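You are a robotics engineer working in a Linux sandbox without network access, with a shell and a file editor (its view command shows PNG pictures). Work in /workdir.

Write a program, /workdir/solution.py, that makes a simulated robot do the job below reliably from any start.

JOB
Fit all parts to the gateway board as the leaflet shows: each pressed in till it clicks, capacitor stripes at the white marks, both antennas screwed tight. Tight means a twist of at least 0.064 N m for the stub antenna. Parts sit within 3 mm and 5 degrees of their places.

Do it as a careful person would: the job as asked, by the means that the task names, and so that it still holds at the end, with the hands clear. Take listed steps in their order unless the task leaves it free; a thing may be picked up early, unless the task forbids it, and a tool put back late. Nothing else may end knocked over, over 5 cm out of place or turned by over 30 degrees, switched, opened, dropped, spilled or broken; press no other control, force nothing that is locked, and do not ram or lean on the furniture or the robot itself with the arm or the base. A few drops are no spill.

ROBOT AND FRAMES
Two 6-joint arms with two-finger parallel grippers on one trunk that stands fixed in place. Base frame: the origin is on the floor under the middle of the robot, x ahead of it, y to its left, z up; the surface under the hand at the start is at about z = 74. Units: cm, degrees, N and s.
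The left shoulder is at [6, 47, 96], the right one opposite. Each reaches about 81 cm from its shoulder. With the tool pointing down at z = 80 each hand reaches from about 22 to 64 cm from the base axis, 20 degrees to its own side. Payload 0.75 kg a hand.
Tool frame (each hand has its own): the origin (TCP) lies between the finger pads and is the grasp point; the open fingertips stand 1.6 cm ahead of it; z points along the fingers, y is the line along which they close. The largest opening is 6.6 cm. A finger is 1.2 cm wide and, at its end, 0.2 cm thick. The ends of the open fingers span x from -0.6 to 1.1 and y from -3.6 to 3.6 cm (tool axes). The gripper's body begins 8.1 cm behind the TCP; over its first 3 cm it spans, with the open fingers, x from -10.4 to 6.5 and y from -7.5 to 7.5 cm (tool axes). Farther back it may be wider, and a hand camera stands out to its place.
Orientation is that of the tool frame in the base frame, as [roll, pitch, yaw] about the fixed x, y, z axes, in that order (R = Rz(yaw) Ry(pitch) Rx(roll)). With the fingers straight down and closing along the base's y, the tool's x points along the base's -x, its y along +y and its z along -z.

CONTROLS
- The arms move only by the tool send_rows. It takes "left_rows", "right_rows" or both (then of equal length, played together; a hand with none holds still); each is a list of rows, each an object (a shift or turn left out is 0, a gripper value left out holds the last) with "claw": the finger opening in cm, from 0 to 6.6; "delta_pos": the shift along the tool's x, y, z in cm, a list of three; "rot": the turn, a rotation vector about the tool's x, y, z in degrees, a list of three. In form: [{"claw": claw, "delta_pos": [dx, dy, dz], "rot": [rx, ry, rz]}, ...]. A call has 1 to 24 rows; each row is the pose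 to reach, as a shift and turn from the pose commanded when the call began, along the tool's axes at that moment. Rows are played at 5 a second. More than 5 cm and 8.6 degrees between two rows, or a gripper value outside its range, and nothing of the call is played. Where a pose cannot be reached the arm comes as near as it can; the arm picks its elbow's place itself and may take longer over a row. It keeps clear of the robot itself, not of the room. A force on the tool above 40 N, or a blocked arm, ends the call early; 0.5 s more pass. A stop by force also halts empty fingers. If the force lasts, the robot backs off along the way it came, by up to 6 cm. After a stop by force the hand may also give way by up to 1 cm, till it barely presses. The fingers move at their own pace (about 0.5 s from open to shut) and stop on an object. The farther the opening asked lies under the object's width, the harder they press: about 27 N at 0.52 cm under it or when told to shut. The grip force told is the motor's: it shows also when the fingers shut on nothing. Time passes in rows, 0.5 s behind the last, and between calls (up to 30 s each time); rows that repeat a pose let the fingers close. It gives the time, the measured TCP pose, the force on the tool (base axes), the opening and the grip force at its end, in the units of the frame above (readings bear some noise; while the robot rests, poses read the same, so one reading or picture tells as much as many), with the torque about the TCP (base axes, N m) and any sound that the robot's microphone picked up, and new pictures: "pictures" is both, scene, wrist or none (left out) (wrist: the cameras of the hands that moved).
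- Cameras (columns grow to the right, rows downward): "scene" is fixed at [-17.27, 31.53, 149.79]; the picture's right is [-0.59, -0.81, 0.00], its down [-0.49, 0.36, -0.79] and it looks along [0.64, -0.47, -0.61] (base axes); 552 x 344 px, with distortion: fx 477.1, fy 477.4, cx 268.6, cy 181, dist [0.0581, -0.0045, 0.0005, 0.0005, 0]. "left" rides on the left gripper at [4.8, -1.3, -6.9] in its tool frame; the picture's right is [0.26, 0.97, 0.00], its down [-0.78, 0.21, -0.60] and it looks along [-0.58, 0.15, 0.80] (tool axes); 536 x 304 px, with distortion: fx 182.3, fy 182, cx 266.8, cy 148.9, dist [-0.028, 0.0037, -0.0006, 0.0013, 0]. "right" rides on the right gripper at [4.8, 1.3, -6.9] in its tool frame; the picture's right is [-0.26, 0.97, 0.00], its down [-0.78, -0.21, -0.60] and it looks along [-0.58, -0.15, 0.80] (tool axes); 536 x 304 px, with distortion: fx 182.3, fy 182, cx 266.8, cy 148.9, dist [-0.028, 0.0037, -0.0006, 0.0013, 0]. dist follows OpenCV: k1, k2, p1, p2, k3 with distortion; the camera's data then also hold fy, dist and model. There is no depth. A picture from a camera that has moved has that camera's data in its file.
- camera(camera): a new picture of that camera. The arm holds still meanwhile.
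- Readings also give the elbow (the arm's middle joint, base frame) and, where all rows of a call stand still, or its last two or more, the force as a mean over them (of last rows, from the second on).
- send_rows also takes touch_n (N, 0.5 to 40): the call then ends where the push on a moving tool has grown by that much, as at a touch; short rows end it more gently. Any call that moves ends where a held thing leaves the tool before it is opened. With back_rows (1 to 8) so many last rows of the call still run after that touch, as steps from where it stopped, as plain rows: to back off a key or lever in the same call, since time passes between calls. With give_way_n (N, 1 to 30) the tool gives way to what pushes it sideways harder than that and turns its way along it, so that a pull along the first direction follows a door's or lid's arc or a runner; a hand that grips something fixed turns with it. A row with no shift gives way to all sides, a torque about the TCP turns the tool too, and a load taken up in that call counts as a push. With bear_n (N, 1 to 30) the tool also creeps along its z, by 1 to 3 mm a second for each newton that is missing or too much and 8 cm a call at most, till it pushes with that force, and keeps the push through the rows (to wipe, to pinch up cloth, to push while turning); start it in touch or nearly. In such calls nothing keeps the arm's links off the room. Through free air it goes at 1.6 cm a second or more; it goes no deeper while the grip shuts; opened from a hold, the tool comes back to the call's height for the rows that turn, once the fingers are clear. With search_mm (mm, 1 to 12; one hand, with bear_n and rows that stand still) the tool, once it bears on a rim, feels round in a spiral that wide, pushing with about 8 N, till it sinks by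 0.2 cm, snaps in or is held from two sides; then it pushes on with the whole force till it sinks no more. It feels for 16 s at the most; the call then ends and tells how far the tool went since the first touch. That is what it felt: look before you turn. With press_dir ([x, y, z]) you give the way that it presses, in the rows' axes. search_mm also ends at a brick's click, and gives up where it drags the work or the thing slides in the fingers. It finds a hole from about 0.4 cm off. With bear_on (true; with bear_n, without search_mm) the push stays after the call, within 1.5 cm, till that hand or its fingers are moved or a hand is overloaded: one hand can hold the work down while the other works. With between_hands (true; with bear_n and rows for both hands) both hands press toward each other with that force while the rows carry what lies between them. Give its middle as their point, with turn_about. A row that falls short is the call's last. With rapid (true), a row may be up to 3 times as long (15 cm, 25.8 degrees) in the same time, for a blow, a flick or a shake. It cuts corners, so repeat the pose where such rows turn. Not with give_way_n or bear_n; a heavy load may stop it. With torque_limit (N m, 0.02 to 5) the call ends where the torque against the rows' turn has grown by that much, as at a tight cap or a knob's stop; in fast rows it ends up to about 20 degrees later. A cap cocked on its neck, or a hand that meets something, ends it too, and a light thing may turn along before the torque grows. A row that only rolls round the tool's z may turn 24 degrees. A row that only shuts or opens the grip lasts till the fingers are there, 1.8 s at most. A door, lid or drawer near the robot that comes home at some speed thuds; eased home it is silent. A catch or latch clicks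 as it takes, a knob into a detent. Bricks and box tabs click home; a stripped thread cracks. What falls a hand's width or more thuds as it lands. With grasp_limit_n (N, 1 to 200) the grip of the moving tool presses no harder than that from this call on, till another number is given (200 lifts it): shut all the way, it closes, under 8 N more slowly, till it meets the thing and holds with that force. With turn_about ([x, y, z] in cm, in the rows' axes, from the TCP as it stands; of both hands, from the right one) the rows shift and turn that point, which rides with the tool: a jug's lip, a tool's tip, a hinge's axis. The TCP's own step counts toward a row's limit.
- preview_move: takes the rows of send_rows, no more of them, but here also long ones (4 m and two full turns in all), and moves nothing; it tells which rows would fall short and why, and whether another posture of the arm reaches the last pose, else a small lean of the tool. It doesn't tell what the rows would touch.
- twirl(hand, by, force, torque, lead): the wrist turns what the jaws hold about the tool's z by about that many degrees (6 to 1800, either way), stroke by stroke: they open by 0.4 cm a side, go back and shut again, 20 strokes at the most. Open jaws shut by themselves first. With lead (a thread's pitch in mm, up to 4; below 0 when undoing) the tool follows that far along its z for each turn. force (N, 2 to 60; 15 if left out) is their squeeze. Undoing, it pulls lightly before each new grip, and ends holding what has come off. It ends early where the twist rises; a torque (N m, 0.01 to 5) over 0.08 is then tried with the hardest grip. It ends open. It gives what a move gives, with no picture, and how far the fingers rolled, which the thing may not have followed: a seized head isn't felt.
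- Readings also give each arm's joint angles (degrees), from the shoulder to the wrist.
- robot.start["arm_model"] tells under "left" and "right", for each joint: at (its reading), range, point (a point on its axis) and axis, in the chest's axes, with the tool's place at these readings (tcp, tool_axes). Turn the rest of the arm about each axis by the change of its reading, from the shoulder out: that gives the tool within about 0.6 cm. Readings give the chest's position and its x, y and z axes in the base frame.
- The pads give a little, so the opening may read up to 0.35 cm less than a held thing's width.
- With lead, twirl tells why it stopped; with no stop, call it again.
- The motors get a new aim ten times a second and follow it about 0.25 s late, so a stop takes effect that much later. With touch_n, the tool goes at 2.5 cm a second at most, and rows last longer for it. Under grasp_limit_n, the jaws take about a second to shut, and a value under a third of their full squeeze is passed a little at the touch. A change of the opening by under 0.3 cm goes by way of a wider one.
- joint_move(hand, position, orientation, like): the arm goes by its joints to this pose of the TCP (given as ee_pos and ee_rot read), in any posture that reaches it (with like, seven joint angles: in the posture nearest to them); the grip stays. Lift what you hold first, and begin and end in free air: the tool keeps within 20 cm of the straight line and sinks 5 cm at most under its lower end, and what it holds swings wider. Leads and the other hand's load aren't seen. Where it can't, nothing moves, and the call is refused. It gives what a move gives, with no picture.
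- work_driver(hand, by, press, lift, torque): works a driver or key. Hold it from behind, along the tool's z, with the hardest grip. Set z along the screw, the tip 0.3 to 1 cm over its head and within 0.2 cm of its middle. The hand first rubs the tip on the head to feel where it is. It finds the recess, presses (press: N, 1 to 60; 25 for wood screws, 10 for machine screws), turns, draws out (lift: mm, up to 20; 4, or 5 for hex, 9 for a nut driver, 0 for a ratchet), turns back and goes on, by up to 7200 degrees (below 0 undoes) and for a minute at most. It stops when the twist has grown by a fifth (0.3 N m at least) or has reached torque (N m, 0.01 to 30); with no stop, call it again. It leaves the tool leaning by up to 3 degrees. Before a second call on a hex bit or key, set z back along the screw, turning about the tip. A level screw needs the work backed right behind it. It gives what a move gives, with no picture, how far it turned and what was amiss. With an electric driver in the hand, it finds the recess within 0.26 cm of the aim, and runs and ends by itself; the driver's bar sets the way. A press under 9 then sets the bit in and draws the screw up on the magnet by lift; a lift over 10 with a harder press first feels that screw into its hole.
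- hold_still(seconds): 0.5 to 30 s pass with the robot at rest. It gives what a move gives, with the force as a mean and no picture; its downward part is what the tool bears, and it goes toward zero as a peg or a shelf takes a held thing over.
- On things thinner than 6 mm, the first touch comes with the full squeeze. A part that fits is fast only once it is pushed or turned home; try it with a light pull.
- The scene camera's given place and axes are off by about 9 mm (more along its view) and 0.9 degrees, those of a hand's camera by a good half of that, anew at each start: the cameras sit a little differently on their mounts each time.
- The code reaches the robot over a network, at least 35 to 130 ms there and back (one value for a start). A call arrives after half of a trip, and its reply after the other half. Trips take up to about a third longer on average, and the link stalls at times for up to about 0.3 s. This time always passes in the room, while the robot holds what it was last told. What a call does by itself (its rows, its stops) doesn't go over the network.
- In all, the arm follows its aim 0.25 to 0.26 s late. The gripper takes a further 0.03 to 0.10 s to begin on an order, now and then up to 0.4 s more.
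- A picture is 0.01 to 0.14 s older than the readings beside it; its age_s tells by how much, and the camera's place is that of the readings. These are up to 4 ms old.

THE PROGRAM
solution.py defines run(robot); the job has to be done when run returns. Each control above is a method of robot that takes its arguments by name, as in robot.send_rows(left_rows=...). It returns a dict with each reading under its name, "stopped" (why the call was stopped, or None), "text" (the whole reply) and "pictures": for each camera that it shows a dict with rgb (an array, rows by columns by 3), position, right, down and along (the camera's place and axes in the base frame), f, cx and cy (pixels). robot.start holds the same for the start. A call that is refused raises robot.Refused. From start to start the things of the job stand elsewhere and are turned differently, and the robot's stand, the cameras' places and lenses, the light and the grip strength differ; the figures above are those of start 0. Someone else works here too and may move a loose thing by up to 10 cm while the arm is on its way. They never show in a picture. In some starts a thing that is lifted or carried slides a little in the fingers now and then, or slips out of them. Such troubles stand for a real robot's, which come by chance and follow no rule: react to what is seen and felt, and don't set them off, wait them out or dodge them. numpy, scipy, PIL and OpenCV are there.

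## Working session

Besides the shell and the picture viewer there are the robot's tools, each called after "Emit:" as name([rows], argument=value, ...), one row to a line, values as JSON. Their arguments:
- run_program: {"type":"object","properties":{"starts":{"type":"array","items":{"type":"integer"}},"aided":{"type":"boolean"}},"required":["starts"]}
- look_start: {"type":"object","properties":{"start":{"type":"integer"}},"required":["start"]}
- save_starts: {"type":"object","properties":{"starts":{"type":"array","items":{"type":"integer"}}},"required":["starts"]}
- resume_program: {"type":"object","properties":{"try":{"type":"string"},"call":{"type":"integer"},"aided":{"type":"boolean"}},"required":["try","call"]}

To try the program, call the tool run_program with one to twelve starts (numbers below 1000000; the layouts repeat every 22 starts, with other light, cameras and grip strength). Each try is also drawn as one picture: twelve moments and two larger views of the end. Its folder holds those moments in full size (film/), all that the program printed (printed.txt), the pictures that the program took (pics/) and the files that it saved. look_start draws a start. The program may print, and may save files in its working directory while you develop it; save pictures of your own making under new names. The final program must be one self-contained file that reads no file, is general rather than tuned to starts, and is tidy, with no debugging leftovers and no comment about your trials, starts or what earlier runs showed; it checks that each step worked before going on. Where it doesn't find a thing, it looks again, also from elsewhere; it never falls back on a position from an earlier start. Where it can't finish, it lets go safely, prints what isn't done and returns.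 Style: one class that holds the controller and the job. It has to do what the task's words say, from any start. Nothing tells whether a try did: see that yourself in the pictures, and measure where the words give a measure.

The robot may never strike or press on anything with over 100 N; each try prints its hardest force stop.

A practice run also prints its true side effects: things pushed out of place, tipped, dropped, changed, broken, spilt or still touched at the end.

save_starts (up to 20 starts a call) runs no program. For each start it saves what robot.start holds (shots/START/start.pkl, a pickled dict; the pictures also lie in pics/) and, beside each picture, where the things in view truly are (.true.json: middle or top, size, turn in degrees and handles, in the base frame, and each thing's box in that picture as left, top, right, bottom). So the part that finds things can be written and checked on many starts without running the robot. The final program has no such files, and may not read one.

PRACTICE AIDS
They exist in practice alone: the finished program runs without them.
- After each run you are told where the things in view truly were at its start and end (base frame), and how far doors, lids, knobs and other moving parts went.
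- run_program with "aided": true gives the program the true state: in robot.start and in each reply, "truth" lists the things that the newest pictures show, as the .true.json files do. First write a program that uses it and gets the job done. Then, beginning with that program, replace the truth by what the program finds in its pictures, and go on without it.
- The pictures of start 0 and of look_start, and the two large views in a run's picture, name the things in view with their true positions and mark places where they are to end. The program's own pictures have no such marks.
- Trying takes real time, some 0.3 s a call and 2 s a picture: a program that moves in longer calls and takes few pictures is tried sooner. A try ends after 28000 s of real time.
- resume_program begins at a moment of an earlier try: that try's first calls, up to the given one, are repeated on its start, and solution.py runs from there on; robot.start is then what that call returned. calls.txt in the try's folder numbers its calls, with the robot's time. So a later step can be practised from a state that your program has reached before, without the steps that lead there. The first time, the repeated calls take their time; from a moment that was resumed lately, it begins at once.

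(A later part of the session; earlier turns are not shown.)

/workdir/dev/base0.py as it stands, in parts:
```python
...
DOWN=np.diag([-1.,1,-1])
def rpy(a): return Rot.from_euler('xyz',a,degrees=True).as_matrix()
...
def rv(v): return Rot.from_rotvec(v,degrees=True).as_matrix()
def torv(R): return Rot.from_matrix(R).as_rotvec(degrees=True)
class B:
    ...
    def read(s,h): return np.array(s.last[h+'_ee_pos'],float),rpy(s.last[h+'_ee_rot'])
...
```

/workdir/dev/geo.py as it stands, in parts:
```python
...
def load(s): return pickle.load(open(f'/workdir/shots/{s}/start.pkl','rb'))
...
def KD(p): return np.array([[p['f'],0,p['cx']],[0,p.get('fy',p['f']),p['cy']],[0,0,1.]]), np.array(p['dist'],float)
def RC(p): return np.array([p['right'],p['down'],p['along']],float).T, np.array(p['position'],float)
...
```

```bash
cd /workdir; cat dev/base0.py; cat dev/geo.py; cat dev/cal2.py; cat dev/e4.py
```

```text
import numpy as np, cv2, pickle
from scipy.spatial.transform import Rotation as Rot
np.set_printoptions(precision=2,suppress=True,linewidth=160)
LOG=open('log.txt','w')
DOWN=np.diag([-1.,1,-1])
def rpy(a): return Rot.from_euler('xyz',a,degrees=True).as_matrix()
def torpy(R): return Rot.from_matrix(R).as_euler('xyz',degrees=True)
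def rv(v): return Rot.from_rotvec(v,degrees=True).as_matrix()
def torv(R): return Rot.from_matrix(R).as_rotvec(degrees=True)
class B:
    def __init__(s,robot):
        s.r=robot; s.last=robot.start; s.log=[]
        s.cmd={h:s.read(h) for h in('left','right')}
    def read(s,h): return np.array(s.last[h+'_ee_pos'],float),rpy(s.last[h+'_ee_rot'])
    def note(s,h,tag=''):
        p,R=s.read(h); c,Rc=s.cmd[h]; L=s.last
        print(file=LOG,*(tag,'t',L['clock'],h,'p',p,'e',p-c,'er',torv(R@Rc.T),'F',L[h+'_wrist_force'],'w',L[h+'_grip_width'],L[h+'_finger_force'],L['stopped'] or ''),flush=True)
    def jm(s,h,p,R,**k):
        s.last=s.r.joint_move(hand=h,position=[float(x) for x in p],orientation=[float(x) for x in torpy(R)],**k); s.cmd[h]=(np.array(p,float),R); s.note(h,'jm')
    def go(s,h,p,R=None,claw=None,step=4.5,hold=0,**k):
        c,Rc=s.cmd[h]; p=np.array(p,float); R=Rc if R is None else R
        d=Rc.T@(p-c); w=torv(Rc.T@R)
        n=int(max(1,np.ceil(np.linalg.norm(d)/step),np.ceil(np.linalg.norm(w)/8.2)))
        assert n+hold<=24,n
        rows=[{'delta_pos':(d*min(i,n)/n).tolist(),'rot':(w*min(i,n)/n).tolist()} for i in range(1,n+1+hold)]
        if claw is not None:
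            for r in rows: r['claw']=claw
        s.last=s.r.send_rows(**{h+'_rows':rows},**k); s.cmd[h]=(p,R); s.note(h,'go')
        for c,pic in (s.last.get('pictures') or {}).items(): s.keep(c,pic)
    def keep(s,c,pic):
        s.log.append(dict(cam=c,pic=pic,read={k:v for k,v in s.last.items() if k!='pictures'}))
    def pic(s,c):
        s.last=s.r.camera(camera=c); s.keep(c,s.last['pictures'][c]); return s.last['pictures'][c]
    def save(s): pickle.dump(s.log,open('log.pkl','wb'))
L1,L2,L3=30.587,30.0,19.975
SH={'left':np.array([6,47,96.]),'right':np.array([6,-47,96.])}
def Rx(a): return rv([a,0,0])
def Ry(a): return rv([0,a,0])
def Rz(a): return rv([0,0,a])
TOOL=np.array([[0,0,1.],[0,1,0],[-1,0,0]])
def fk(h,q):
    A=Rz(q[0]); U=A@Ry(q[1]); F=U@Ry(q[2]); W=F@Rx(q[3])@Ry(q[4])@Rx(q[5])
    return SH[h]+U[:,0]*L1+F[:,0]*L2+W[:,0]*L3, W@TOOL
def ik(h,p,R):
    w=np.array(p)-L3*R[:,2]-SH[h]; d=np.linalg.norm(w)
    c=(d*d-L1*L1-L2*L2)/(2*L1*L2)
    if c>1: return None
    q2=np.arccos(c); q1=-np.arctan2(w[2],np.hypot(w[0],w[1]))-np.arctan2(L2*np.sin(q2),L1+L2*c); q0=np.arctan2(w[1],w[0])
    q=np.degrees([q0,q1,q2]); M=(Rz(q[0])@Ry(q[1]+q[2])).T@R@TOOL.T
    return np.r_[q,Rot.from_matrix(M).as_euler('XYX',degrees=True)]
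import numpy as np, cv2, json, pickle
from scipy.spatial.transform import Rotation as Rot
def load(s): return pickle.load(open(f'/workdir/shots/{s}/start.pkl','rb'))
def truth(s): return json.load(open(f'/workdir/shots/{s}/pics/000_scene.true.json'))['things']
def KD(p): return np.array([[p['f'],0,p['cx']],[0,p.get('fy',p['f']),p['cy']],[0,0,1.]]), np.array(p['dist'],float)
def RC(p): return np.array([p['right'],p['down'],p['along']],float).T, np.array(p['position'],float)
def back(p,uv,z):
    K,D=KD(p);R,C=RC(p)
    n=cv2.undistortPoints(np.array(uv,float).reshape(-1,1,2),K,D).reshape(-1,2)
    d=np.c_[n,np.ones(len(n))]@R.T
    return C+d*((z-C[2])/d[:,2])[:,None]
def proj(p,P):
    K,D=KD(p);R,C=RC(p)
    q=(np.array(P,float).reshape(-1,3)-C)@R
    return cv2.projectPoints(q,np.zeros(3),np.zeros(3),K,D)[0].reshape(-1,2)
def loadpic(path):
    p=json.load(open(path.replace('.png','.json'))); p['rgb']=cv2.imread(path)[...,::-1].copy(); return p
def ortho(p,z,x0,x1,y0,y1,res):
    xs=np.arange(x1,x0,-1/res); ys=np.arange(y1,y0,-1/res)
    X,Y=np.meshgrid(xs,ys,indexing='ij')
    uv=proj(p,np.c_[X.ravel(),Y.ravel(),np.full(X.size,z)]).reshape(*X.shape,2).astype(np.float32)
    return cv2.remap(p['rgb'],uv[...,0],uv[...,1],cv2.INTER_CUBIC)
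import os; os.environ['OPENBLAS_NUM_THREADS']='1'
exec(open('base0.py').read())
from scipy.optimize import least_squares
data=pickle.load(open('cal.pkl','rb'))
runs=sorted({d['run'] for d in data})
MC=np.mean([d['Rt'].T@(d['Cr']-d['p']) for d in data],0); MR=Rot.from_matrix([d['Rt'].T@d['Rr'] for d in data]).mean().as_matrix()
for d in data:
    Rt=d['Rr']@MR.T; d['q']=ik('right',d['Cr']-Rt@MC,Rt); d['k']=runs.index(d['run'])
def model(d,x,g):
    q=d['q']; r=np.radians(q); 
    c1,c2=np.cos(r[1]),np.cos(r[1]+r[2])
    dq=x[4:10]+np.array([0,g[1]*c1+g[2]*c2,g[3]*c2,0,0,0])+g[4:10]*0
    p,R=fk('right',q+dq); C=p+R@(MC+x[10:13]); Rc=R@rv(x[13:16])@MR
    B=Rz(x[3]); return np.r_[(C-x[:3]-B@d['C']*g[0])*10,torv(Rc@(B@d['R']).T)*3]
def res(X):
    g=X[48:]; return np.concatenate([model(d,X[16*d['k']:16*d['k']+16],g) for d in data]+[np.r_[X[16*k+4:16*k+10]*.2,X[16*k+10:16*k+16]*1] for k in range(3)]+[g[1:]*.2])
X=np.r_[np.tile(np.r_[48,-30,76,np.zeros(13)],3),1,np.zeros(9)]
s=least_squares(res,X); X=s.x
np.set_printoptions(precision=3)
print(X[:48].reshape(3,16),X[48:]); r=s.fun[:6*len(data)].reshape(-1,6)/[1,1,1,3,3,3]; print(r.std(0))
np.set_printoptions(precision=1,floatmode='fixed',sign=' ')
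for d,e in zip(data,r):
    if d['k']==2: print(d['q'],e,np.array(d['F']))
def okq(q): return q is not None and 10<q[4]<120 and abs(q[3])<170 and abs(q[5])<170 and q[2]<150 and q[2]>15 and q[1]>-140
def run(robot):
    b=B(robot)
    b.jm('left',[30,40,100],DOWN)
    b.jm('right',[30,-35,90],DOWN)
    for w in (6.6,5,4,3,2,1,0):
        b.go('right',[30,-35,90],claw=w,hold=2,pictures='wrist'); b.log[-1]['tag']='f'
    b.jm('left',[30,15,90],DOWN)
    for w in (6.6,5,4,3,2,1,0):
        b.go('left',[30,15,90],claw=w,hold=2,pictures='wrist'); b.log[-1]['tag']='f'
    def look(h,p,yaw,t):
        R=Rz(yaw)@Ry(-t)@DOWN
        if not okq(ik(h,p,R)): print('skip',p,yaw,t,file=LOG); return
        try: b.jm(h,p,R)
        except robot.Refused as e: print(e,file=LOG); return
        b.pic(h); b.log[-1]['tag']='s'
    b.jm('right',[30,-60,96],DOWN)
    for p,yaw,t in [([27,25,95],0,0),([45,25,95],0,0),([58,25,95],0,10),([55,5,92],-30,30),([48,-3,88],-90,25),([45,0,95],-70,15),([43,10,88],0,0),([48,10,88],160,-30),([50,10,88],-140,-10),([45,12,88],60,0),([45,-5,90],-45,35),([35,0,95],0,0)]: look('left',p,yaw,t)
    b.jm('left',[25,45,100],DOWN)
    for p,yaw,t in [([27,-20,95],0,0),([27,-65,95],0,0),([45,-65,95],0,0),([58,-65,95],0,10),([58,-30,95],0,10),([45,-30,95],0,0),([48,-30,86],0,0),([46,-28,86],90,0),([46,-32,86],-90,0),([48,-28,86],180,-25),([45,-10,88],180,-25),([45,-8,88],70,20),([48,-55,88],180,-25),([48,-65,88],180,-25),([48,-60,88],0,0),([48,-60,88],-90,0),([50,-42,86],90,0)]: look('right',p,yaw,t)
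    # the right hand seen by the left camera
    b.jm('right',[33,-12,88],DOWN); b.go('right',[33,-12,88],claw=3,hold=2)
    b.jm('left',[33,8,90],Rz(-90)@Ry(-60)@DOWN); b.go('left',[33,2,92],claw=6.6,hold=1)
    for yaw in (0,45,90,135,180,-45,-90):
        b.jm('right',[33,-14,86],Rz(yaw)@DOWN); b.pic('left'); b.log[-1]['tag']='g'
    b.save()
```

View /workdir/start0/pics/000_scene.png

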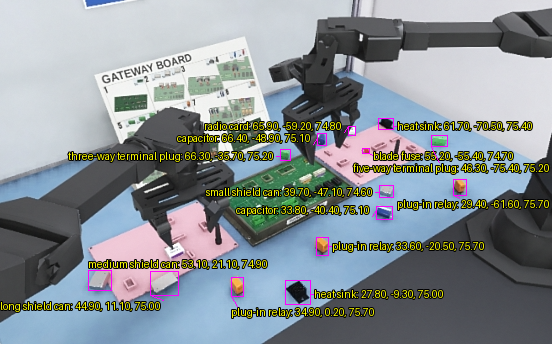

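```bash
cd /workdir; cat up.py mont.py; cat dev/ba3.py | head -80; ls v | head -50; ls runs/005_start8 runs/005_start8/pics | head -40
```

```text
import sys,cv2
# up.py in out scale [x0 y0 x1 y1]
im=cv2.imread(sys.argv[1]); s=float(sys.argv[3])
if len(sys.argv)>4:
    x0,y0,x1,y1=map(int,sys.argv[4:8]); im=im[y0:y1,x0:x1]
cv2.imwrite(sys.argv[2],cv2.resize(im,None,fx=s,fy=s,interpolation=cv2.INTER_CUBIC))
import sys,cv2,numpy as np
# mont.py out cols scale rot180 files...
out,cols,s,rot=sys.argv[1],int(sys.argv[2]),float(sys.argv[3]),int(sys.argv[4])
ims=[]
for f in sys.argv[5:]:
    im=cv2.imread(f)
    if rot: im=im[::-1,::-1]
    im=cv2.resize(im,None,fx=s,fy=s,interpolation=cv2.INTER_CUBIC if s>=1 else cv2.INTER_AREA)
    cv2.putText(im,f.split('/')[-1][:-4],(4,14),0,0.5,(0,255,255),1)
    ims.append(im)
H=max(i.shape[0] for i in ims);W=max(i.shape[1] for i in ims)
ims=[cv2.copyMakeBorder(i,0,H-i.shape[0],0,W-i.shape[1],0) for i in ims]
while len(ims)%cols: ims.append(ims[0]*0)
cv2.imwrite(out,np.vstack([np.hstack(ims[i:i+cols]) for i in range(0,len(ims),cols)]))
import os; os.environ['OPENBLAS_NUM_THREADS']='1'
from ba2 import *
import ba2
D=pickle.load(open('D2.pkl','rb'))
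F=300.;KU=np.array([[F,0,500],[0,F,280],[0,0,1]])
def prep(l):
    K,dd=KD(l['pic']); mx,my=cv2.initUndistortRectifyMap(K,dd,None,KU,(1000,560),cv2.CV_32FC1)
    m=l['mask'].copy(); m[:2]=m[-2:]=0; m[:,:2]=m[:,-2:]=0
    l['u']=cv2.remap(l['pic']['rgb'],mx,my,cv2.INTER_LANCZOS4); l['um']=cv2.remap(m.astype(np.uint8),mx,my,cv2.INTER_NEAREST)
def orth(l,res=RES,z=0,win=None):
    x1,x0,y1,y0=win or (X1,-X1,Y1,-Y1)
    A=np.array([[0,-1/res,x1],[-1/res,0,y1],[0,0,z]])-np.outer(l['C'],[0,0,1]); H=KU@l['R'].T@A
    sz=(int(round((y1-y0)*res)),int(round((x1-x0)*res)))
    im=cv2.warpPerspective(l['u'],H,sz,flags=cv2.INTER_CUBIC|cv2.WARP_INVERSE_MAP).astype(np.float32)
    m=cv2.warpPerspective(l['um'],H,sz,flags=cv2.INTER_NEAREST|cv2.WARP_INVERSE_MAP)>0
    w=H[2,0]*np.arange(sz[0])[None]+H[2,1]*np.arange(sz[1])[:,None]+H[2,2]
    return im,m&(w>1),(abs(np.linalg.det(H))/np.maximum(w,1)**3*res**2/400).astype(np.float32)
def fuse(s,res=RES,z=0,pw=2):
    S=0;W=0;SC=0
    for l in D:
        if not l['ok']: continue
        im,m,J=orth(l,res,z); w=m*J**pw*np.exp(-np.maximum(cv2.blur(im[...,2],(41,41))-95,0)/12); S=S+w*bp(im,s); W=W+w; SC=SC+w[...,None]*im
    return (S/(W+1e-12)).astype(np.float32),SC/(W+1e-12)[...,None]
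def xform(a,t,s=1):
    Q=Rot.from_euler('z',a,degrees=True).as_matrix()
    for l in D: l['R']=Q@l['R']; l['C']=s*(Q@(l['C']-t))
if __name__=='__main__':
  for l in D: prep(l)
  xform(2.85,np.array([-0.22,0.25,0]))
  SOCK=[(6.1,y,1.5,w) for y,w in((5.9,2.0),(0.45,1.4),(-5.7,2.6))]+[(6.1,12.2,.7,.7),(6.1,-12.6,.7,.7),(0,3.6,1.2,2.3),(0,-2,1.2,2.3),(0,-7.3,.7,1.9),(0,-11.9,.7,1.9),(-5.9,6.5,1.2,6.5),(-5.9,-7.5,1.4,6)]
  cand=[(x,y) for x in np.arange(-8.2,8.3,.6) for y in np.arange(-13.8,13.9,.6) if all(abs(x-a)>c+.6 or abs(y-b)>d+.6 for a,b,c,d in SOCK)]
  for it in range(4):
    T,col=fuse(1.3)
    e=cv2.cornerMinEigenVal(T,17); pts=[p for p in cand if e[int(px(*p)[1]),int(px(*p)[0])]>0.25*np.median([e[int(px(*p)[1]),int(px(*p)[0])] for p in cand[::7]])]
    obs=[]
    for i,l in enumerate(D):
        for rad in ((12,5) if it<2 else (4,)):
            im,m,J=orth(l); o=match(bp(im,1.3),m,T,pts,10,rad,0.7)
            l['ok']=len(o)>15
            if not l['ok']: break
            uv=pj(l['pic'],l['R'],l['C'],np.c_[o[:,1:],np.zeros(len(o))]); k=o[:,0].astype(int)
            l['e']=pnp(l,np.c_[np.array(pts)[k],np.zeros(len(o))],uv,.5); l['ok']=l['e']<0.8
        if l['ok']: obs.append((i,k,uv))
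    n=len(obs); P0=np.array(pts)
    def res(x):
        P=np.c_[P0+x[6*n:].reshape(-1,2),np.zeros(len(P0))]
        return np.concatenate([(pj(D[i]['pic'],Rot.from_rotvec(x[6*j:6*j+3]).as_matrix()@D[i]['R'],D[i]['C']+x[6*j+3:6*j+6],P[k])-uv).ravel() for j,(i,k,uv) in enumerate(obs)]+[x[6*n:]*.1])
    N=sum(len(k) for _,k,_ in obs)*2; S=lil_matrix((N+P0.size,6*n+P0.size),dtype=int); r=0
    for j,(i,k,uv) in enumerate(obs):
        S[r:r+2*len(k),6*j:6*j+6]=1
        for a in(0,1):
            for b in(0,1): S[r+2*np.arange(len(k))+a,6*n+2*k+b]=1
        r+=2*len(k)
    S[N+np.arange(P0.size),6*n+np.arange(P0.size)]=1
    s=least_squares(res,np.zeros(S.shape[1]),jac_sparsity=S,loss='soft_l1',f_scale=.3,x_scale='jac',max_nfev=25)
    for j,(i,k,uv) in enumerate(obs): D[i]['R']=Rot.from_rotvec(s.x[6*j:6*j+3]).as_matrix()@D[i]['R']; D[i]['C']=D[i]['C']+s.x[6*j+3:6*j+6]
    print(it,len(pts),n,N//2,np.median(np.abs(s.fun[:N])),np.abs(s.x[6*n:]).mean(),flush=True)
  pickle.dump(D,open('D3.pkl','wb'))
  T,col=fuse(1.2,res=50,pw=3); cv2.imwrite('../v/a.png',col.clip(0,255).astype(np.uint8)[...,::-1])
a.png
b.png
m0.png
m1.png
m2.png
m3.png
m4.png
runs/005_start8:
calls.txt
film
film.png
log.pkl
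log.txt
pics
printed.txt
solution.py

runs/005_start8/pics:
000_left.json
000_left.png
000_right.json
000_right.png
000_scene.json
000_scene.png
003_right.json
003_right.png
004_right.json
004_right.png
006_right.json
006_right.png
007_right.json
007_right.png
008_right.json
008_right.png
009_right.json
009_right.png
011_right.json
011_right.png
013_left.json
013_left.png
014_left.json
014_left.png
016_left.json
016_left.png
017_left.json
017_left.png
018_left.json
```

```bash
cd /workdir; python -c "
import numpy as np,cv2
c=np.load('dev/col.npy'); print(c.shape)
cv2.imwrite('v/a.png',c.clip(0,255).astype(np.uint8)[...,::-1])
"; ls runs/005_start8/pics/*.png | wc -l; python - <<'E'
import pickle
L=pickle.load(open('/workdir/runs/005_start8/log.pkl','rb'))
for i,l in enumerate(L): print(i,l['cam'],l.get('tag'),l['pic']['position'],list(l['pic'].keys()) if i==0 else '', list(l['read'].keys()) if i==0 else '')
E
```

```text
(1100, 1650, 3)
53
0 right f [ 25.1  -33.87  96.56] ['position', 'right', 'down', 'along', 'f', 'cx', 'cy', 'fy', 'dist', 'model', 'age_s', 'rgb'] ['stopped', 'text', 'clock', 'left_ee_pos', 'left_ee_rot', 'left_wrist_force', 'left_mean force', 'left_ft_torque', 'left_grip_width', 'left_finger_force', 'left_joint angles', 'left_elbow', 'right_ee_pos', 'right_ee_rot', 'right_wrist_force', 'right_mean force', 'right_ft_torque', 'right_grip_width', 'right_finger_force', 'right_joint angles', 'right_elbow', "right joints allow a turn about the tool's z of", 'chest position', 'chest axes']
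1 right f [ 25.06 -33.83  96.58]  
2 right f [ 25.07 -33.85  96.57]  
3 right f [ 25.04 -33.84  96.56]  
4 right f [ 25.05 -33.87  96.55]  
5 right f [ 25.06 -33.87  96.57]  
6 right f [ 25.01 -33.82  96.59]  
7 left f [24.98 14.18 96.34]  
8 left f [24.99 14.15 96.36]  
9 left f [25.01 14.1  96.36]  
10 left f [25.04 14.06 96.35]  
11 left f [25.06 14.04 96.33]  
12 left f [25.02 14.   96.37]  
13 left f [24.98 14.02 96.4 ]  
14 left s [ 22.19  23.52 101.49]  
15 left s [ 39.83  23.78 101.22]  
16 left s [ 51.71  23.77 100.04]  
17 left s [47.23  7.73 94.56]  
18 left s [46.52  4.61 91.12]  
19 left s [41.73  5.51 98.27]  
20 left s [37.93  8.73 93.16]  
21 left s [49.11 11.31 94.47]  
22 left s [51.56 13.27 94.63]  
23 left s [43.43  7.17 92.93]  
24 left s [38.17  0.14 91.76]  
25 left s [ 30.28  -1.   100.86]  
26 right s [ 22.06 -19.23 101.43]  
27 right s [ 22.26 -63.62 101.58]  
28 right s [ 39.74 -63.77 101.38]  
29 right s [ 51.67 -63.83 100.12]  
30 right s [ 52.01 -28.65  99.86]  
31 right s [ 40.3  -28.9  100.81]  
32 right s [ 42.91 -28.6   92.6 ]  
33 right s [ 44.47 -33.06  91.67]  
34 right s [ 46.87 -27.01  91.62]  
35 right s [ 49.24 -29.68  92.96]  
36 right s [ 46.03 -11.53  95.38]  
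37 right s [ 40.92 -14.19  92.05]  
38 right s [ 49.32 -55.91  95.14]  
39 right s [ 48.91 -66.    95.53]  
40 right s [ 42.64 -58.78  94.36]  
41 right s [ 48.76 -55.31  94.21]  
42 right s [ 48.44 -47.09  92.48]  
43 left g [31.37 10.89 90.6 ]  
44 left g [31.39 10.86 90.61]  
45 left g [31.4  10.84 90.62]  
46 left g [31.41 10.82 90.64]  
47 left g [31.42 10.81 90.65]  
48 left g [31.44 10.77 90.66]  
49 left g [31.45 10.76 90.66]  
```

View /workdir/v/a.png

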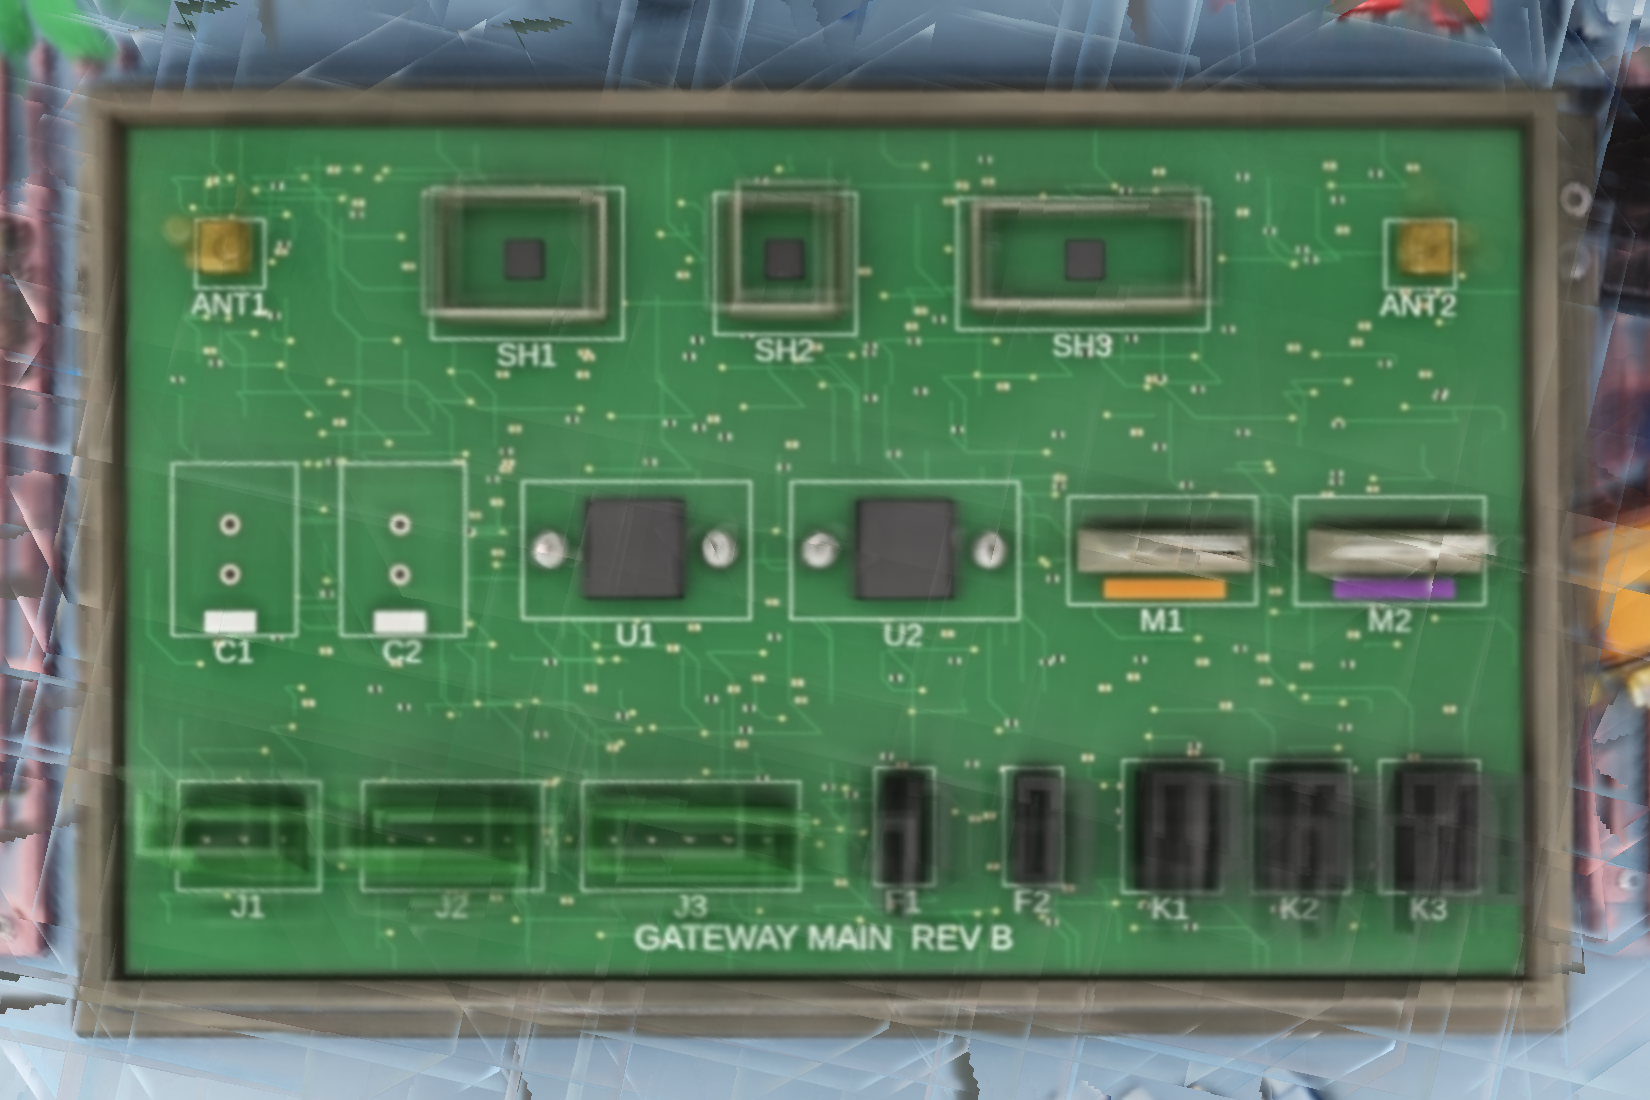

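```bash
cd /workdir/dev; cat > t1.py <<'E'
exec(open('base0.py').read())
from geo import *
for s in (0,1,2,3,4,6,8,12):
    st=load(s)
    for h in ('right',):
        p=np.array(st[h+'_ee_pos']);R=rpy(st[h+'_ee_rot']); Rc,C=RC(st['pictures'][h])
        print(s,h,R.T@(C-p),(R.T@Rc).round(3).ravel(),st['pictures'][h]['f'],st['pictures'][h]['cx'],st['pictures'][h]['cy'],st['pictures'][h]['dist'])
L=pickle.load(open('../runs/005_start8/log.pkl','rb'))
print(L[0]['pic']['right'],L[0]['pic']['position'],L[0]['read']['right_ee_pos'],L[0]['read']['right_ee_rot'],L[0]['read']['right_joint angles'])
print(L[0]['read']['text'])
L=pickle.load(open('../runs/003_start1/log.pkl','rb'))
for l in L[::4]:
    if 'right_ee_pos' not in l['read']: continue
    p=np.array(l['read']['right_ee_pos']);R=rpy(l['read']['right_ee_rot']); Rc,C=RC(l['pic']); print(R.T@(C-p),torv(R@DOWN))
E
python t1.py; cd ..; python mont.py v/a.png 3 1 0 shots/{0,1,2,6,8,12}/pics/000_right.png
```

```text
0 right [ 4.67  1.33 -7.02] [-0.26 -0.78 -0.58  0.97 -0.2  -0.15  0.   -0.6   0.8 ] 182.3 266.8 148.9 [-0.03  0.   -0.    0.    0.  ]
1 right [ 4.76  1.23 -6.94] [-0.26 -0.78 -0.58  0.97 -0.21 -0.15 -0.   -0.6   0.8 ] 182.3 266.8 148.9 [-0.03  0.   -0.    0.    0.  ]
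2 right [ 4.9   1.23 -6.96] [-0.26 -0.78 -0.58  0.97 -0.21 -0.15 -0.   -0.6   0.8 ] 182.3 266.8 148.9 [-0.03  0.   -0.    0.    0.  ]
3 right [ 4.75  1.17 -6.97] [-0.26 -0.78 -0.58  0.97 -0.21 -0.15  0.   -0.6   0.8 ] 182.3 266.8 148.9 [-0.03  0.   -0.    0.    0.  ]
4 right [ 4.8   1.19 -7.  ] [-0.26 -0.78 -0.58  0.97 -0.21 -0.15 -0.   -0.6   0.8 ] 182.3 266.8 148.9 [-0.03  0.   -0.    0.    0.  ]
6 right [ 4.66  1.27 -6.98] [-0.26 -0.78 -0.58  0.97 -0.21 -0.15  0.   -0.6   0.8 ] 182.3 266.8 148.9 [-0.03  0.   -0.    0.    0.  ]
8 right [ 4.89  1.27 -6.99] [-0.26 -0.78 -0.58  0.97 -0.2  -0.15 -0.   -0.6   0.8 ] 182.3 266.8 148.9 [-0.03  0.   -0.    0.    0.  ]
12 right [ 4.92  1.29 -6.98] [-0.26 -0.78 -0.58  0.97 -0.2  -0.15  0.   -0.6   0.8 ] 182.3 266.8 148.9 [-0.03  0.   -0.    0.    0.  ]
[ 0.25  0.97 -0.01] [ 25.1  -33.87  96.56] [29.89, -35.23, 89.53] [-179.4, -0.9, -179.9] [26.4, -6.9, 0.0, 131.4, -0.2, 56.6, 26.3]
clock: 4.8
left_ee_pos: [29.95, 39.91, 99.56]
left_ee_rot: [179.7, -1.0, 179.9]
left_wrist_force: [6.0, -3.5, 2.8]
left_mean force: [6.24, -2.83, 2.32]
left_ft_torque: [0.1, 0.08, 0.12]
left_grip_width: 6.61
left_finger_force: 0.1
left_joint angles: [16.4, -18.5, 0.0, 121.6, 0.1, 78.0, 16.2]
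left_elbow: [2.05, 47.97, 126.56]
right_ee_pos: [29.89, -35.23, 89.53]
right_ee_rot: [-179.4, -0.9, -179.9]
right_wrist_force: [8.0, 2.3, -1.2]
right_mean force: [7.49, 2.04, -0.9]
right_ft_torque: [-0.05, 0.1, 0.12]
right_grip_width: 6.6
right_finger_force: 0.1
right_joint angles: [26.4, -6.9, 0.0, 131.4, -0.2, 56.6, 26.3]
right_elbow: [7.88, -45.77, 126.86]
right joints allow a turn about the tool's z of: [140.0, -200.0]
chest position: [-0.0, 0.0, 95.98]
chest axes: [[1.0, 0.0, 0.0], [0.0, 1.0, 0.0], [0.0, 0.0, 1.0]]
[ 4.96  1.33 -6.89] [  37.2    -0.33 -175.78]
[ 4.98  1.31 -6.88] [  37.24   -0.98 -175.95]
[ 4.96  1.31 -6.9 ] [  36.78   -0.24 -176.04]
[ 4.99  1.31 -6.9 ] [  36.8    -0.86 -176.12]
[ 4.75  1.26 -6.93] [-0.6   1.2   0.31]
[ 4.75  1.26 -6.91] [-0.59  2.   -0.39]
[ 4.76  1.27 -6.92] [-0.61  1.5   0.51]
[ 4.88  1.17 -6.92] [ 0.23  1.34 90.29]
[ 4.84  1.45 -6.9 ] [ -1.33   0.87 -90.2 ]
[ 4.86  1.43 -6.94] [ -2.12   1.04 -90.7 ]
```

View /workdir/v/a.png

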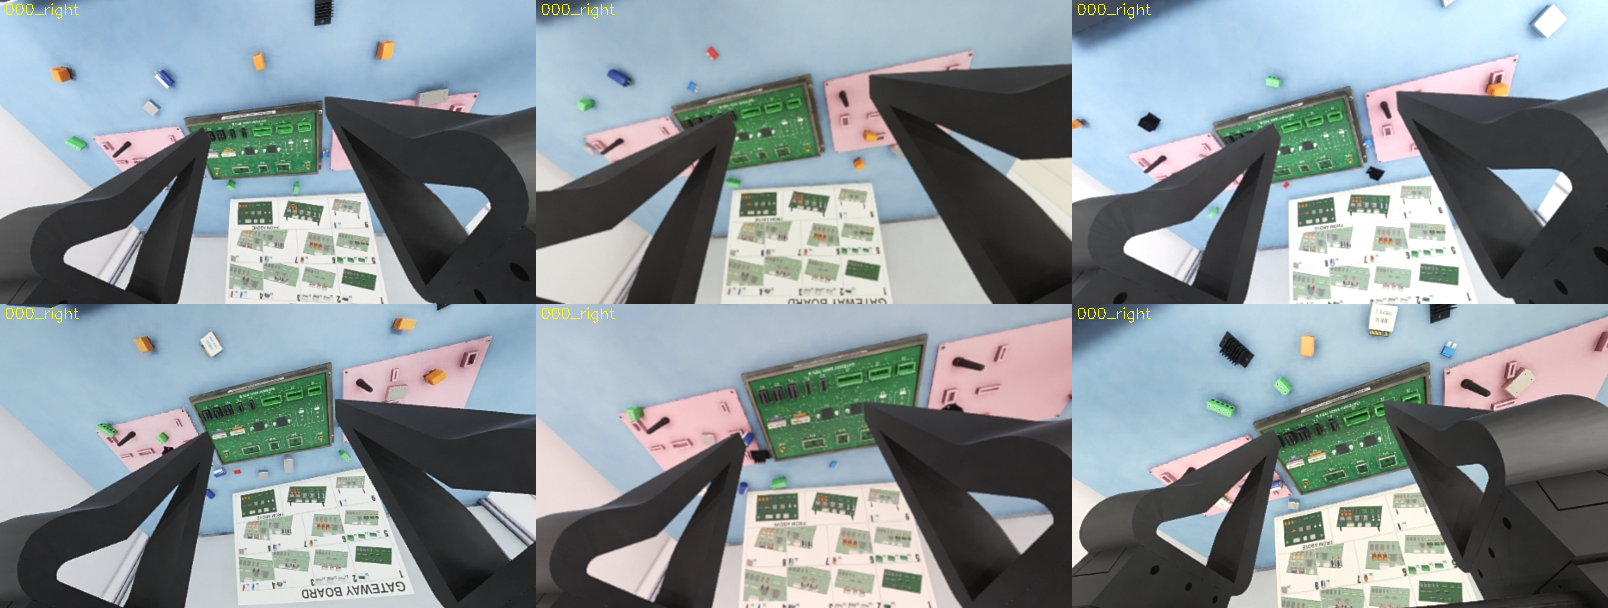

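```bash
cd /workdir; python - <<'E'
import pickle,cv2,numpy as np
L=pickle.load(open('/workdir/runs/005_start8/log.pkl','rb'))
ims=[]
for i in (0,2,4,6):
    im=L[i]['pic']['rgb'][...,::-1].astype(np.float32)
    im=(255*(im/255)**0.55).astype(np.uint8)
    ims.append(cv2.resize(im,None,fx=1.6,fy=1.6,interpolation=cv2.INTER_CUBIC))
cv2.imwrite('v/a.png',np.vstack([np.hstack(ims[:2]),np.hstack(ims[2:])]))
ims=[]
for i in range(43,49):
    im=L[i]['pic']['rgb'][...,::-1].astype(np.float32)
    im=(255*(im/255)**0.55).astype(np.uint8)[:200,130:420]
    ims.append(cv2.resize(im,None,fx=2,fy=2,interpolation=cv2.INTER_CUBIC))
cv2.imwrite('v/b.png',np.vstack([np.hstack(ims[:3]),np.hstack(ims[3:])]))
E
```

```text
(no output)
```

View /workdir/v/a.png

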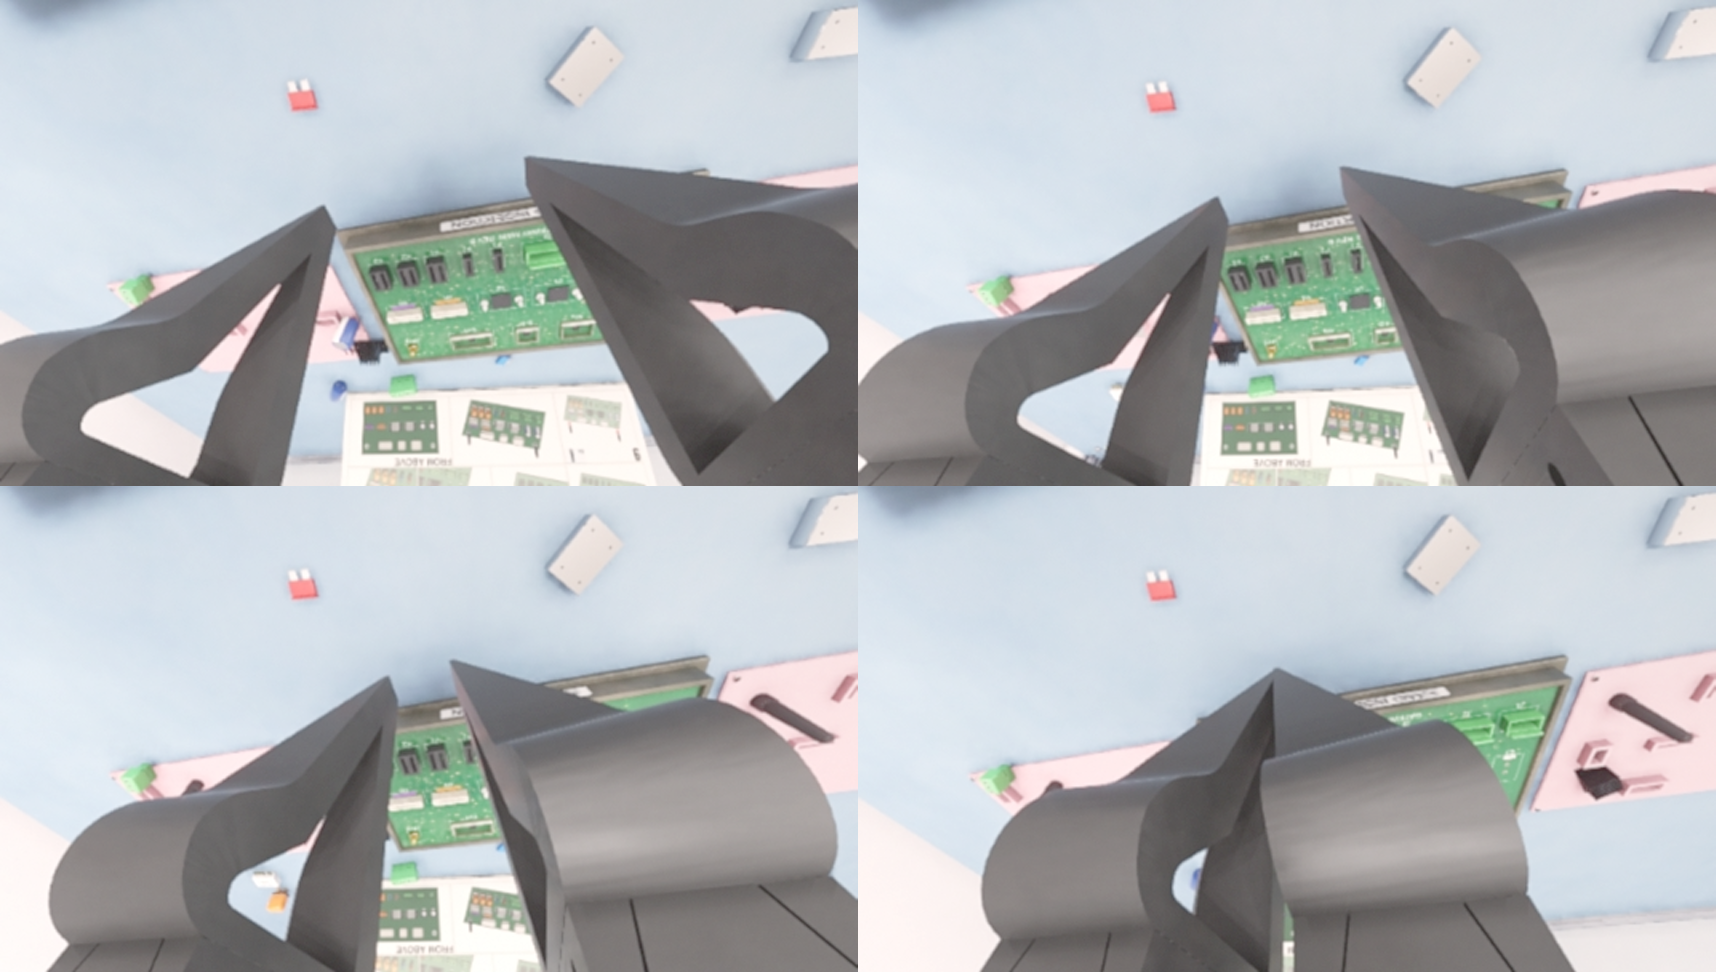

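View /workdir/v/b.png

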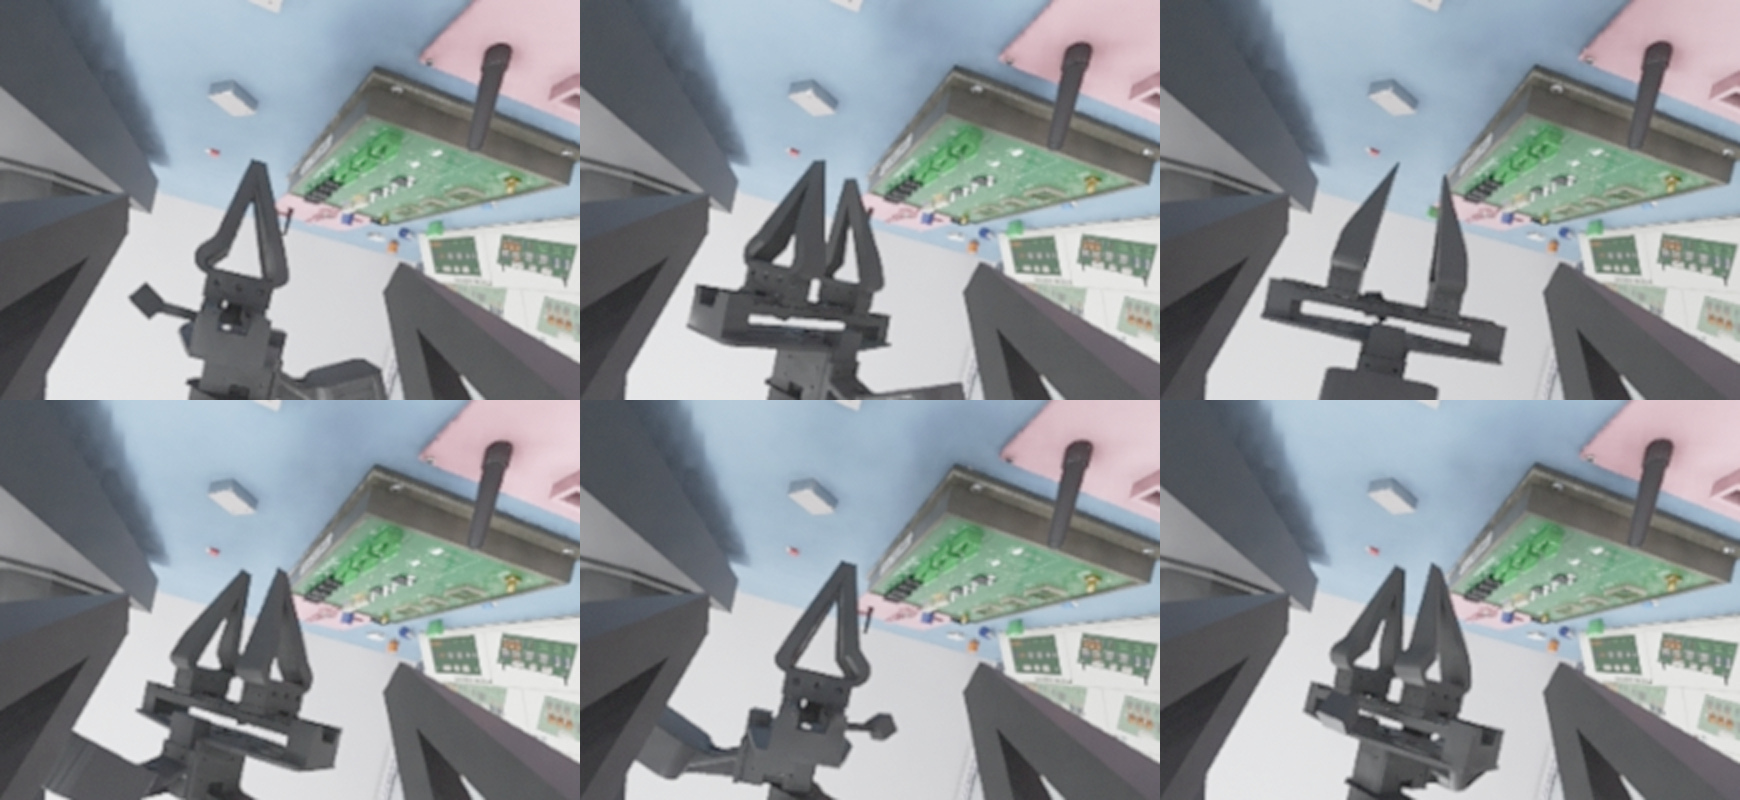

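```bash
cd /workdir/dev; cat > t1.py <<'E'
exec(open('base0.py').read())
from geo import *
np.set_printoptions(precision=4)
import glob
for run in ('003_start1','003_start6','003_start8','004_start1','004_start4'):
    L=[l for l in pickle.load(open(f'../runs/{run}/log.pkl','rb')) if 'right_ee_pos' in l['read']]
    if not L: print(run,'none'); continue
    A=[];b=[];MR=[]
    for l in L:
        p=np.array(l['read']['right_ee_pos']);R=rpy(l['read']['right_ee_rot']); Rc,C=RC(l['pic']); MR.append(R.T@Rc)
    M=Rot.from_matrix(MR).mean().as_matrix()
    for l in L:
        p=np.array(l['read']['right_ee_pos']);Rc,C=RC(l['pic']); R=Rc@M.T
        A.append(np.c_[R,np.eye(3)]); b.append(C-p)
    x=np.linalg.lstsq(np.vstack(A),np.concatenate(b),rcond=None)[0]
    print(run,len(L),x,(np.vstack(A)@x-np.concatenate(b)).std(),torv(M),np.std([torv(m@M.T) for m in MR],0))
print(list(L[0]['pic']['right']),list(L[0]['pic']['position']))
E
python t1.py; cat ../runs/003_start1/pics/01*right.json | head -40
```

```text
003_start1 38 [ 4.8558  1.2914 -6.8766  0.1119 -0.0151  0.0495] 0.015477056092555678 [-25.6639 -33.3633 100.8195] [0.0542 0.0594 0.0321]
003_start6 38 [ 4.7801  1.2641 -6.9505  0.1403  0.02    0.0498] 0.015978227947727425 [-25.6741 -33.3646 100.8303] [0.0501 0.0469 0.0351]
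003_start8 38 [ 4.7719  1.2675 -6.9256 -0.0939  0.0044  0.0599] 0.013814077081112586 [-25.6791 -33.3603 100.7818] [0.06   0.0657 0.0255]
004_start1 32 [ 4.8506  1.2897 -6.8975  0.1045 -0.0194  0.0313] 0.015933923460681235 [-25.6778 -33.3845 100.8036] [0.0434 0.0583 0.0358]
004_start4 28 [ 4.7841  1.2598 -6.9359 -0.0568 -0.0956  0.0522] 0.014163059331701382 [-25.7056 -33.3488 100.7603] [0.0364 0.0371 0.0294]
[np.float64(0.5282), np.float64(-0.8403), np.float64(0.1215)] [np.float64(35.93), np.float64(-50.65), np.float64(81.97)]cat: '../runs/003_start1/pics/01*right.json': No such file or directory
```

```bash
cd /workdir/dev; cat > t2.py <<'E'
exec(open('base0.py').read())
from geo import *
L=pickle.load(open('../runs/005_start8/log.pkl','rb'))
M=rv([-25.68,-33.365,100.80]); print(M.round(4))
t=np.array([4.8,1.27,-6.95])+[-.08,.13,-.09]; R=rv([.52,.21,-.09])@M
K,D=KD(L[0]['pic'])
def ray(u,v):
    n=cv2.undistortPoints(np.array([[[u/1.6,v/1.6]]]),K,D)[0,0]; return R@np.r_[n,1]
def hit(u,v,y):
    d=ray(u,v); return t+d*(y-t[1])/d[1]
print('L tip',hit(325,205,-3.3),hit(335,230,-3.3),'far edge',hit(280,485,-3.3),'near inner',hit(165,330,-3.3),hit(25,410,-3.3))
print('R tip',hit(527,157,3.3),hit(527,185,3.3),'far edge',hit(680,485,3.3),'near inner',hit(670,225,3.3))
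# triangulate between openings 6.6 and 2 / 0
def tri(a,b,dy):
    d1,d2=ray(*a),ray(*b); s=np.linalg.lstsq(np.c_[d1,-d2],-np.array([0,dy,0]),rcond=None)[0]; return t+d1*s[0]
print([l['read']['right_grip_width'] for l in L[:7]])
print(tri((325,205),(387,676-486),2.3),tri((335,230),(397,700-486),2.3),tri((527,157),(452,659-486),-2.3))
print('hole apex',tri((308,254),(382,720-486),2.3),'bulge hole',tri((82,425),(229,897-486),2.3))
E
python t2.py
```

```text
[[-0.26 -0.78 -0.58]
 [ 0.97 -0.21 -0.15]
 [-0.   -0.6   0.8 ]]
L tip [ 0.81 -3.3   1.53] [-0.1  -3.3   1.32] far edge [-1.59 -3.3  -5.47] near inner [ 2.23 -3.3  -4.51] [ 2.81 -3.3  -5.88]
R tip [1.05 3.3  1.01] [0.03 3.3  1.24] far edge [-0.58  3.3  -6.01] near inner [ 2.58  3.3  -4.66]
[6.6, 5.0, 4.0, 3.0, 2.02, 1.0, 0.0]
[ 0.7  -3.43  1.77] [-0.06 -3.26  1.25] [0.83 3.41 1.5 ]
hole apex [ 0.45 -3.33 -0.65] bulge hole [ 1.89 -4.   -5.63]
```

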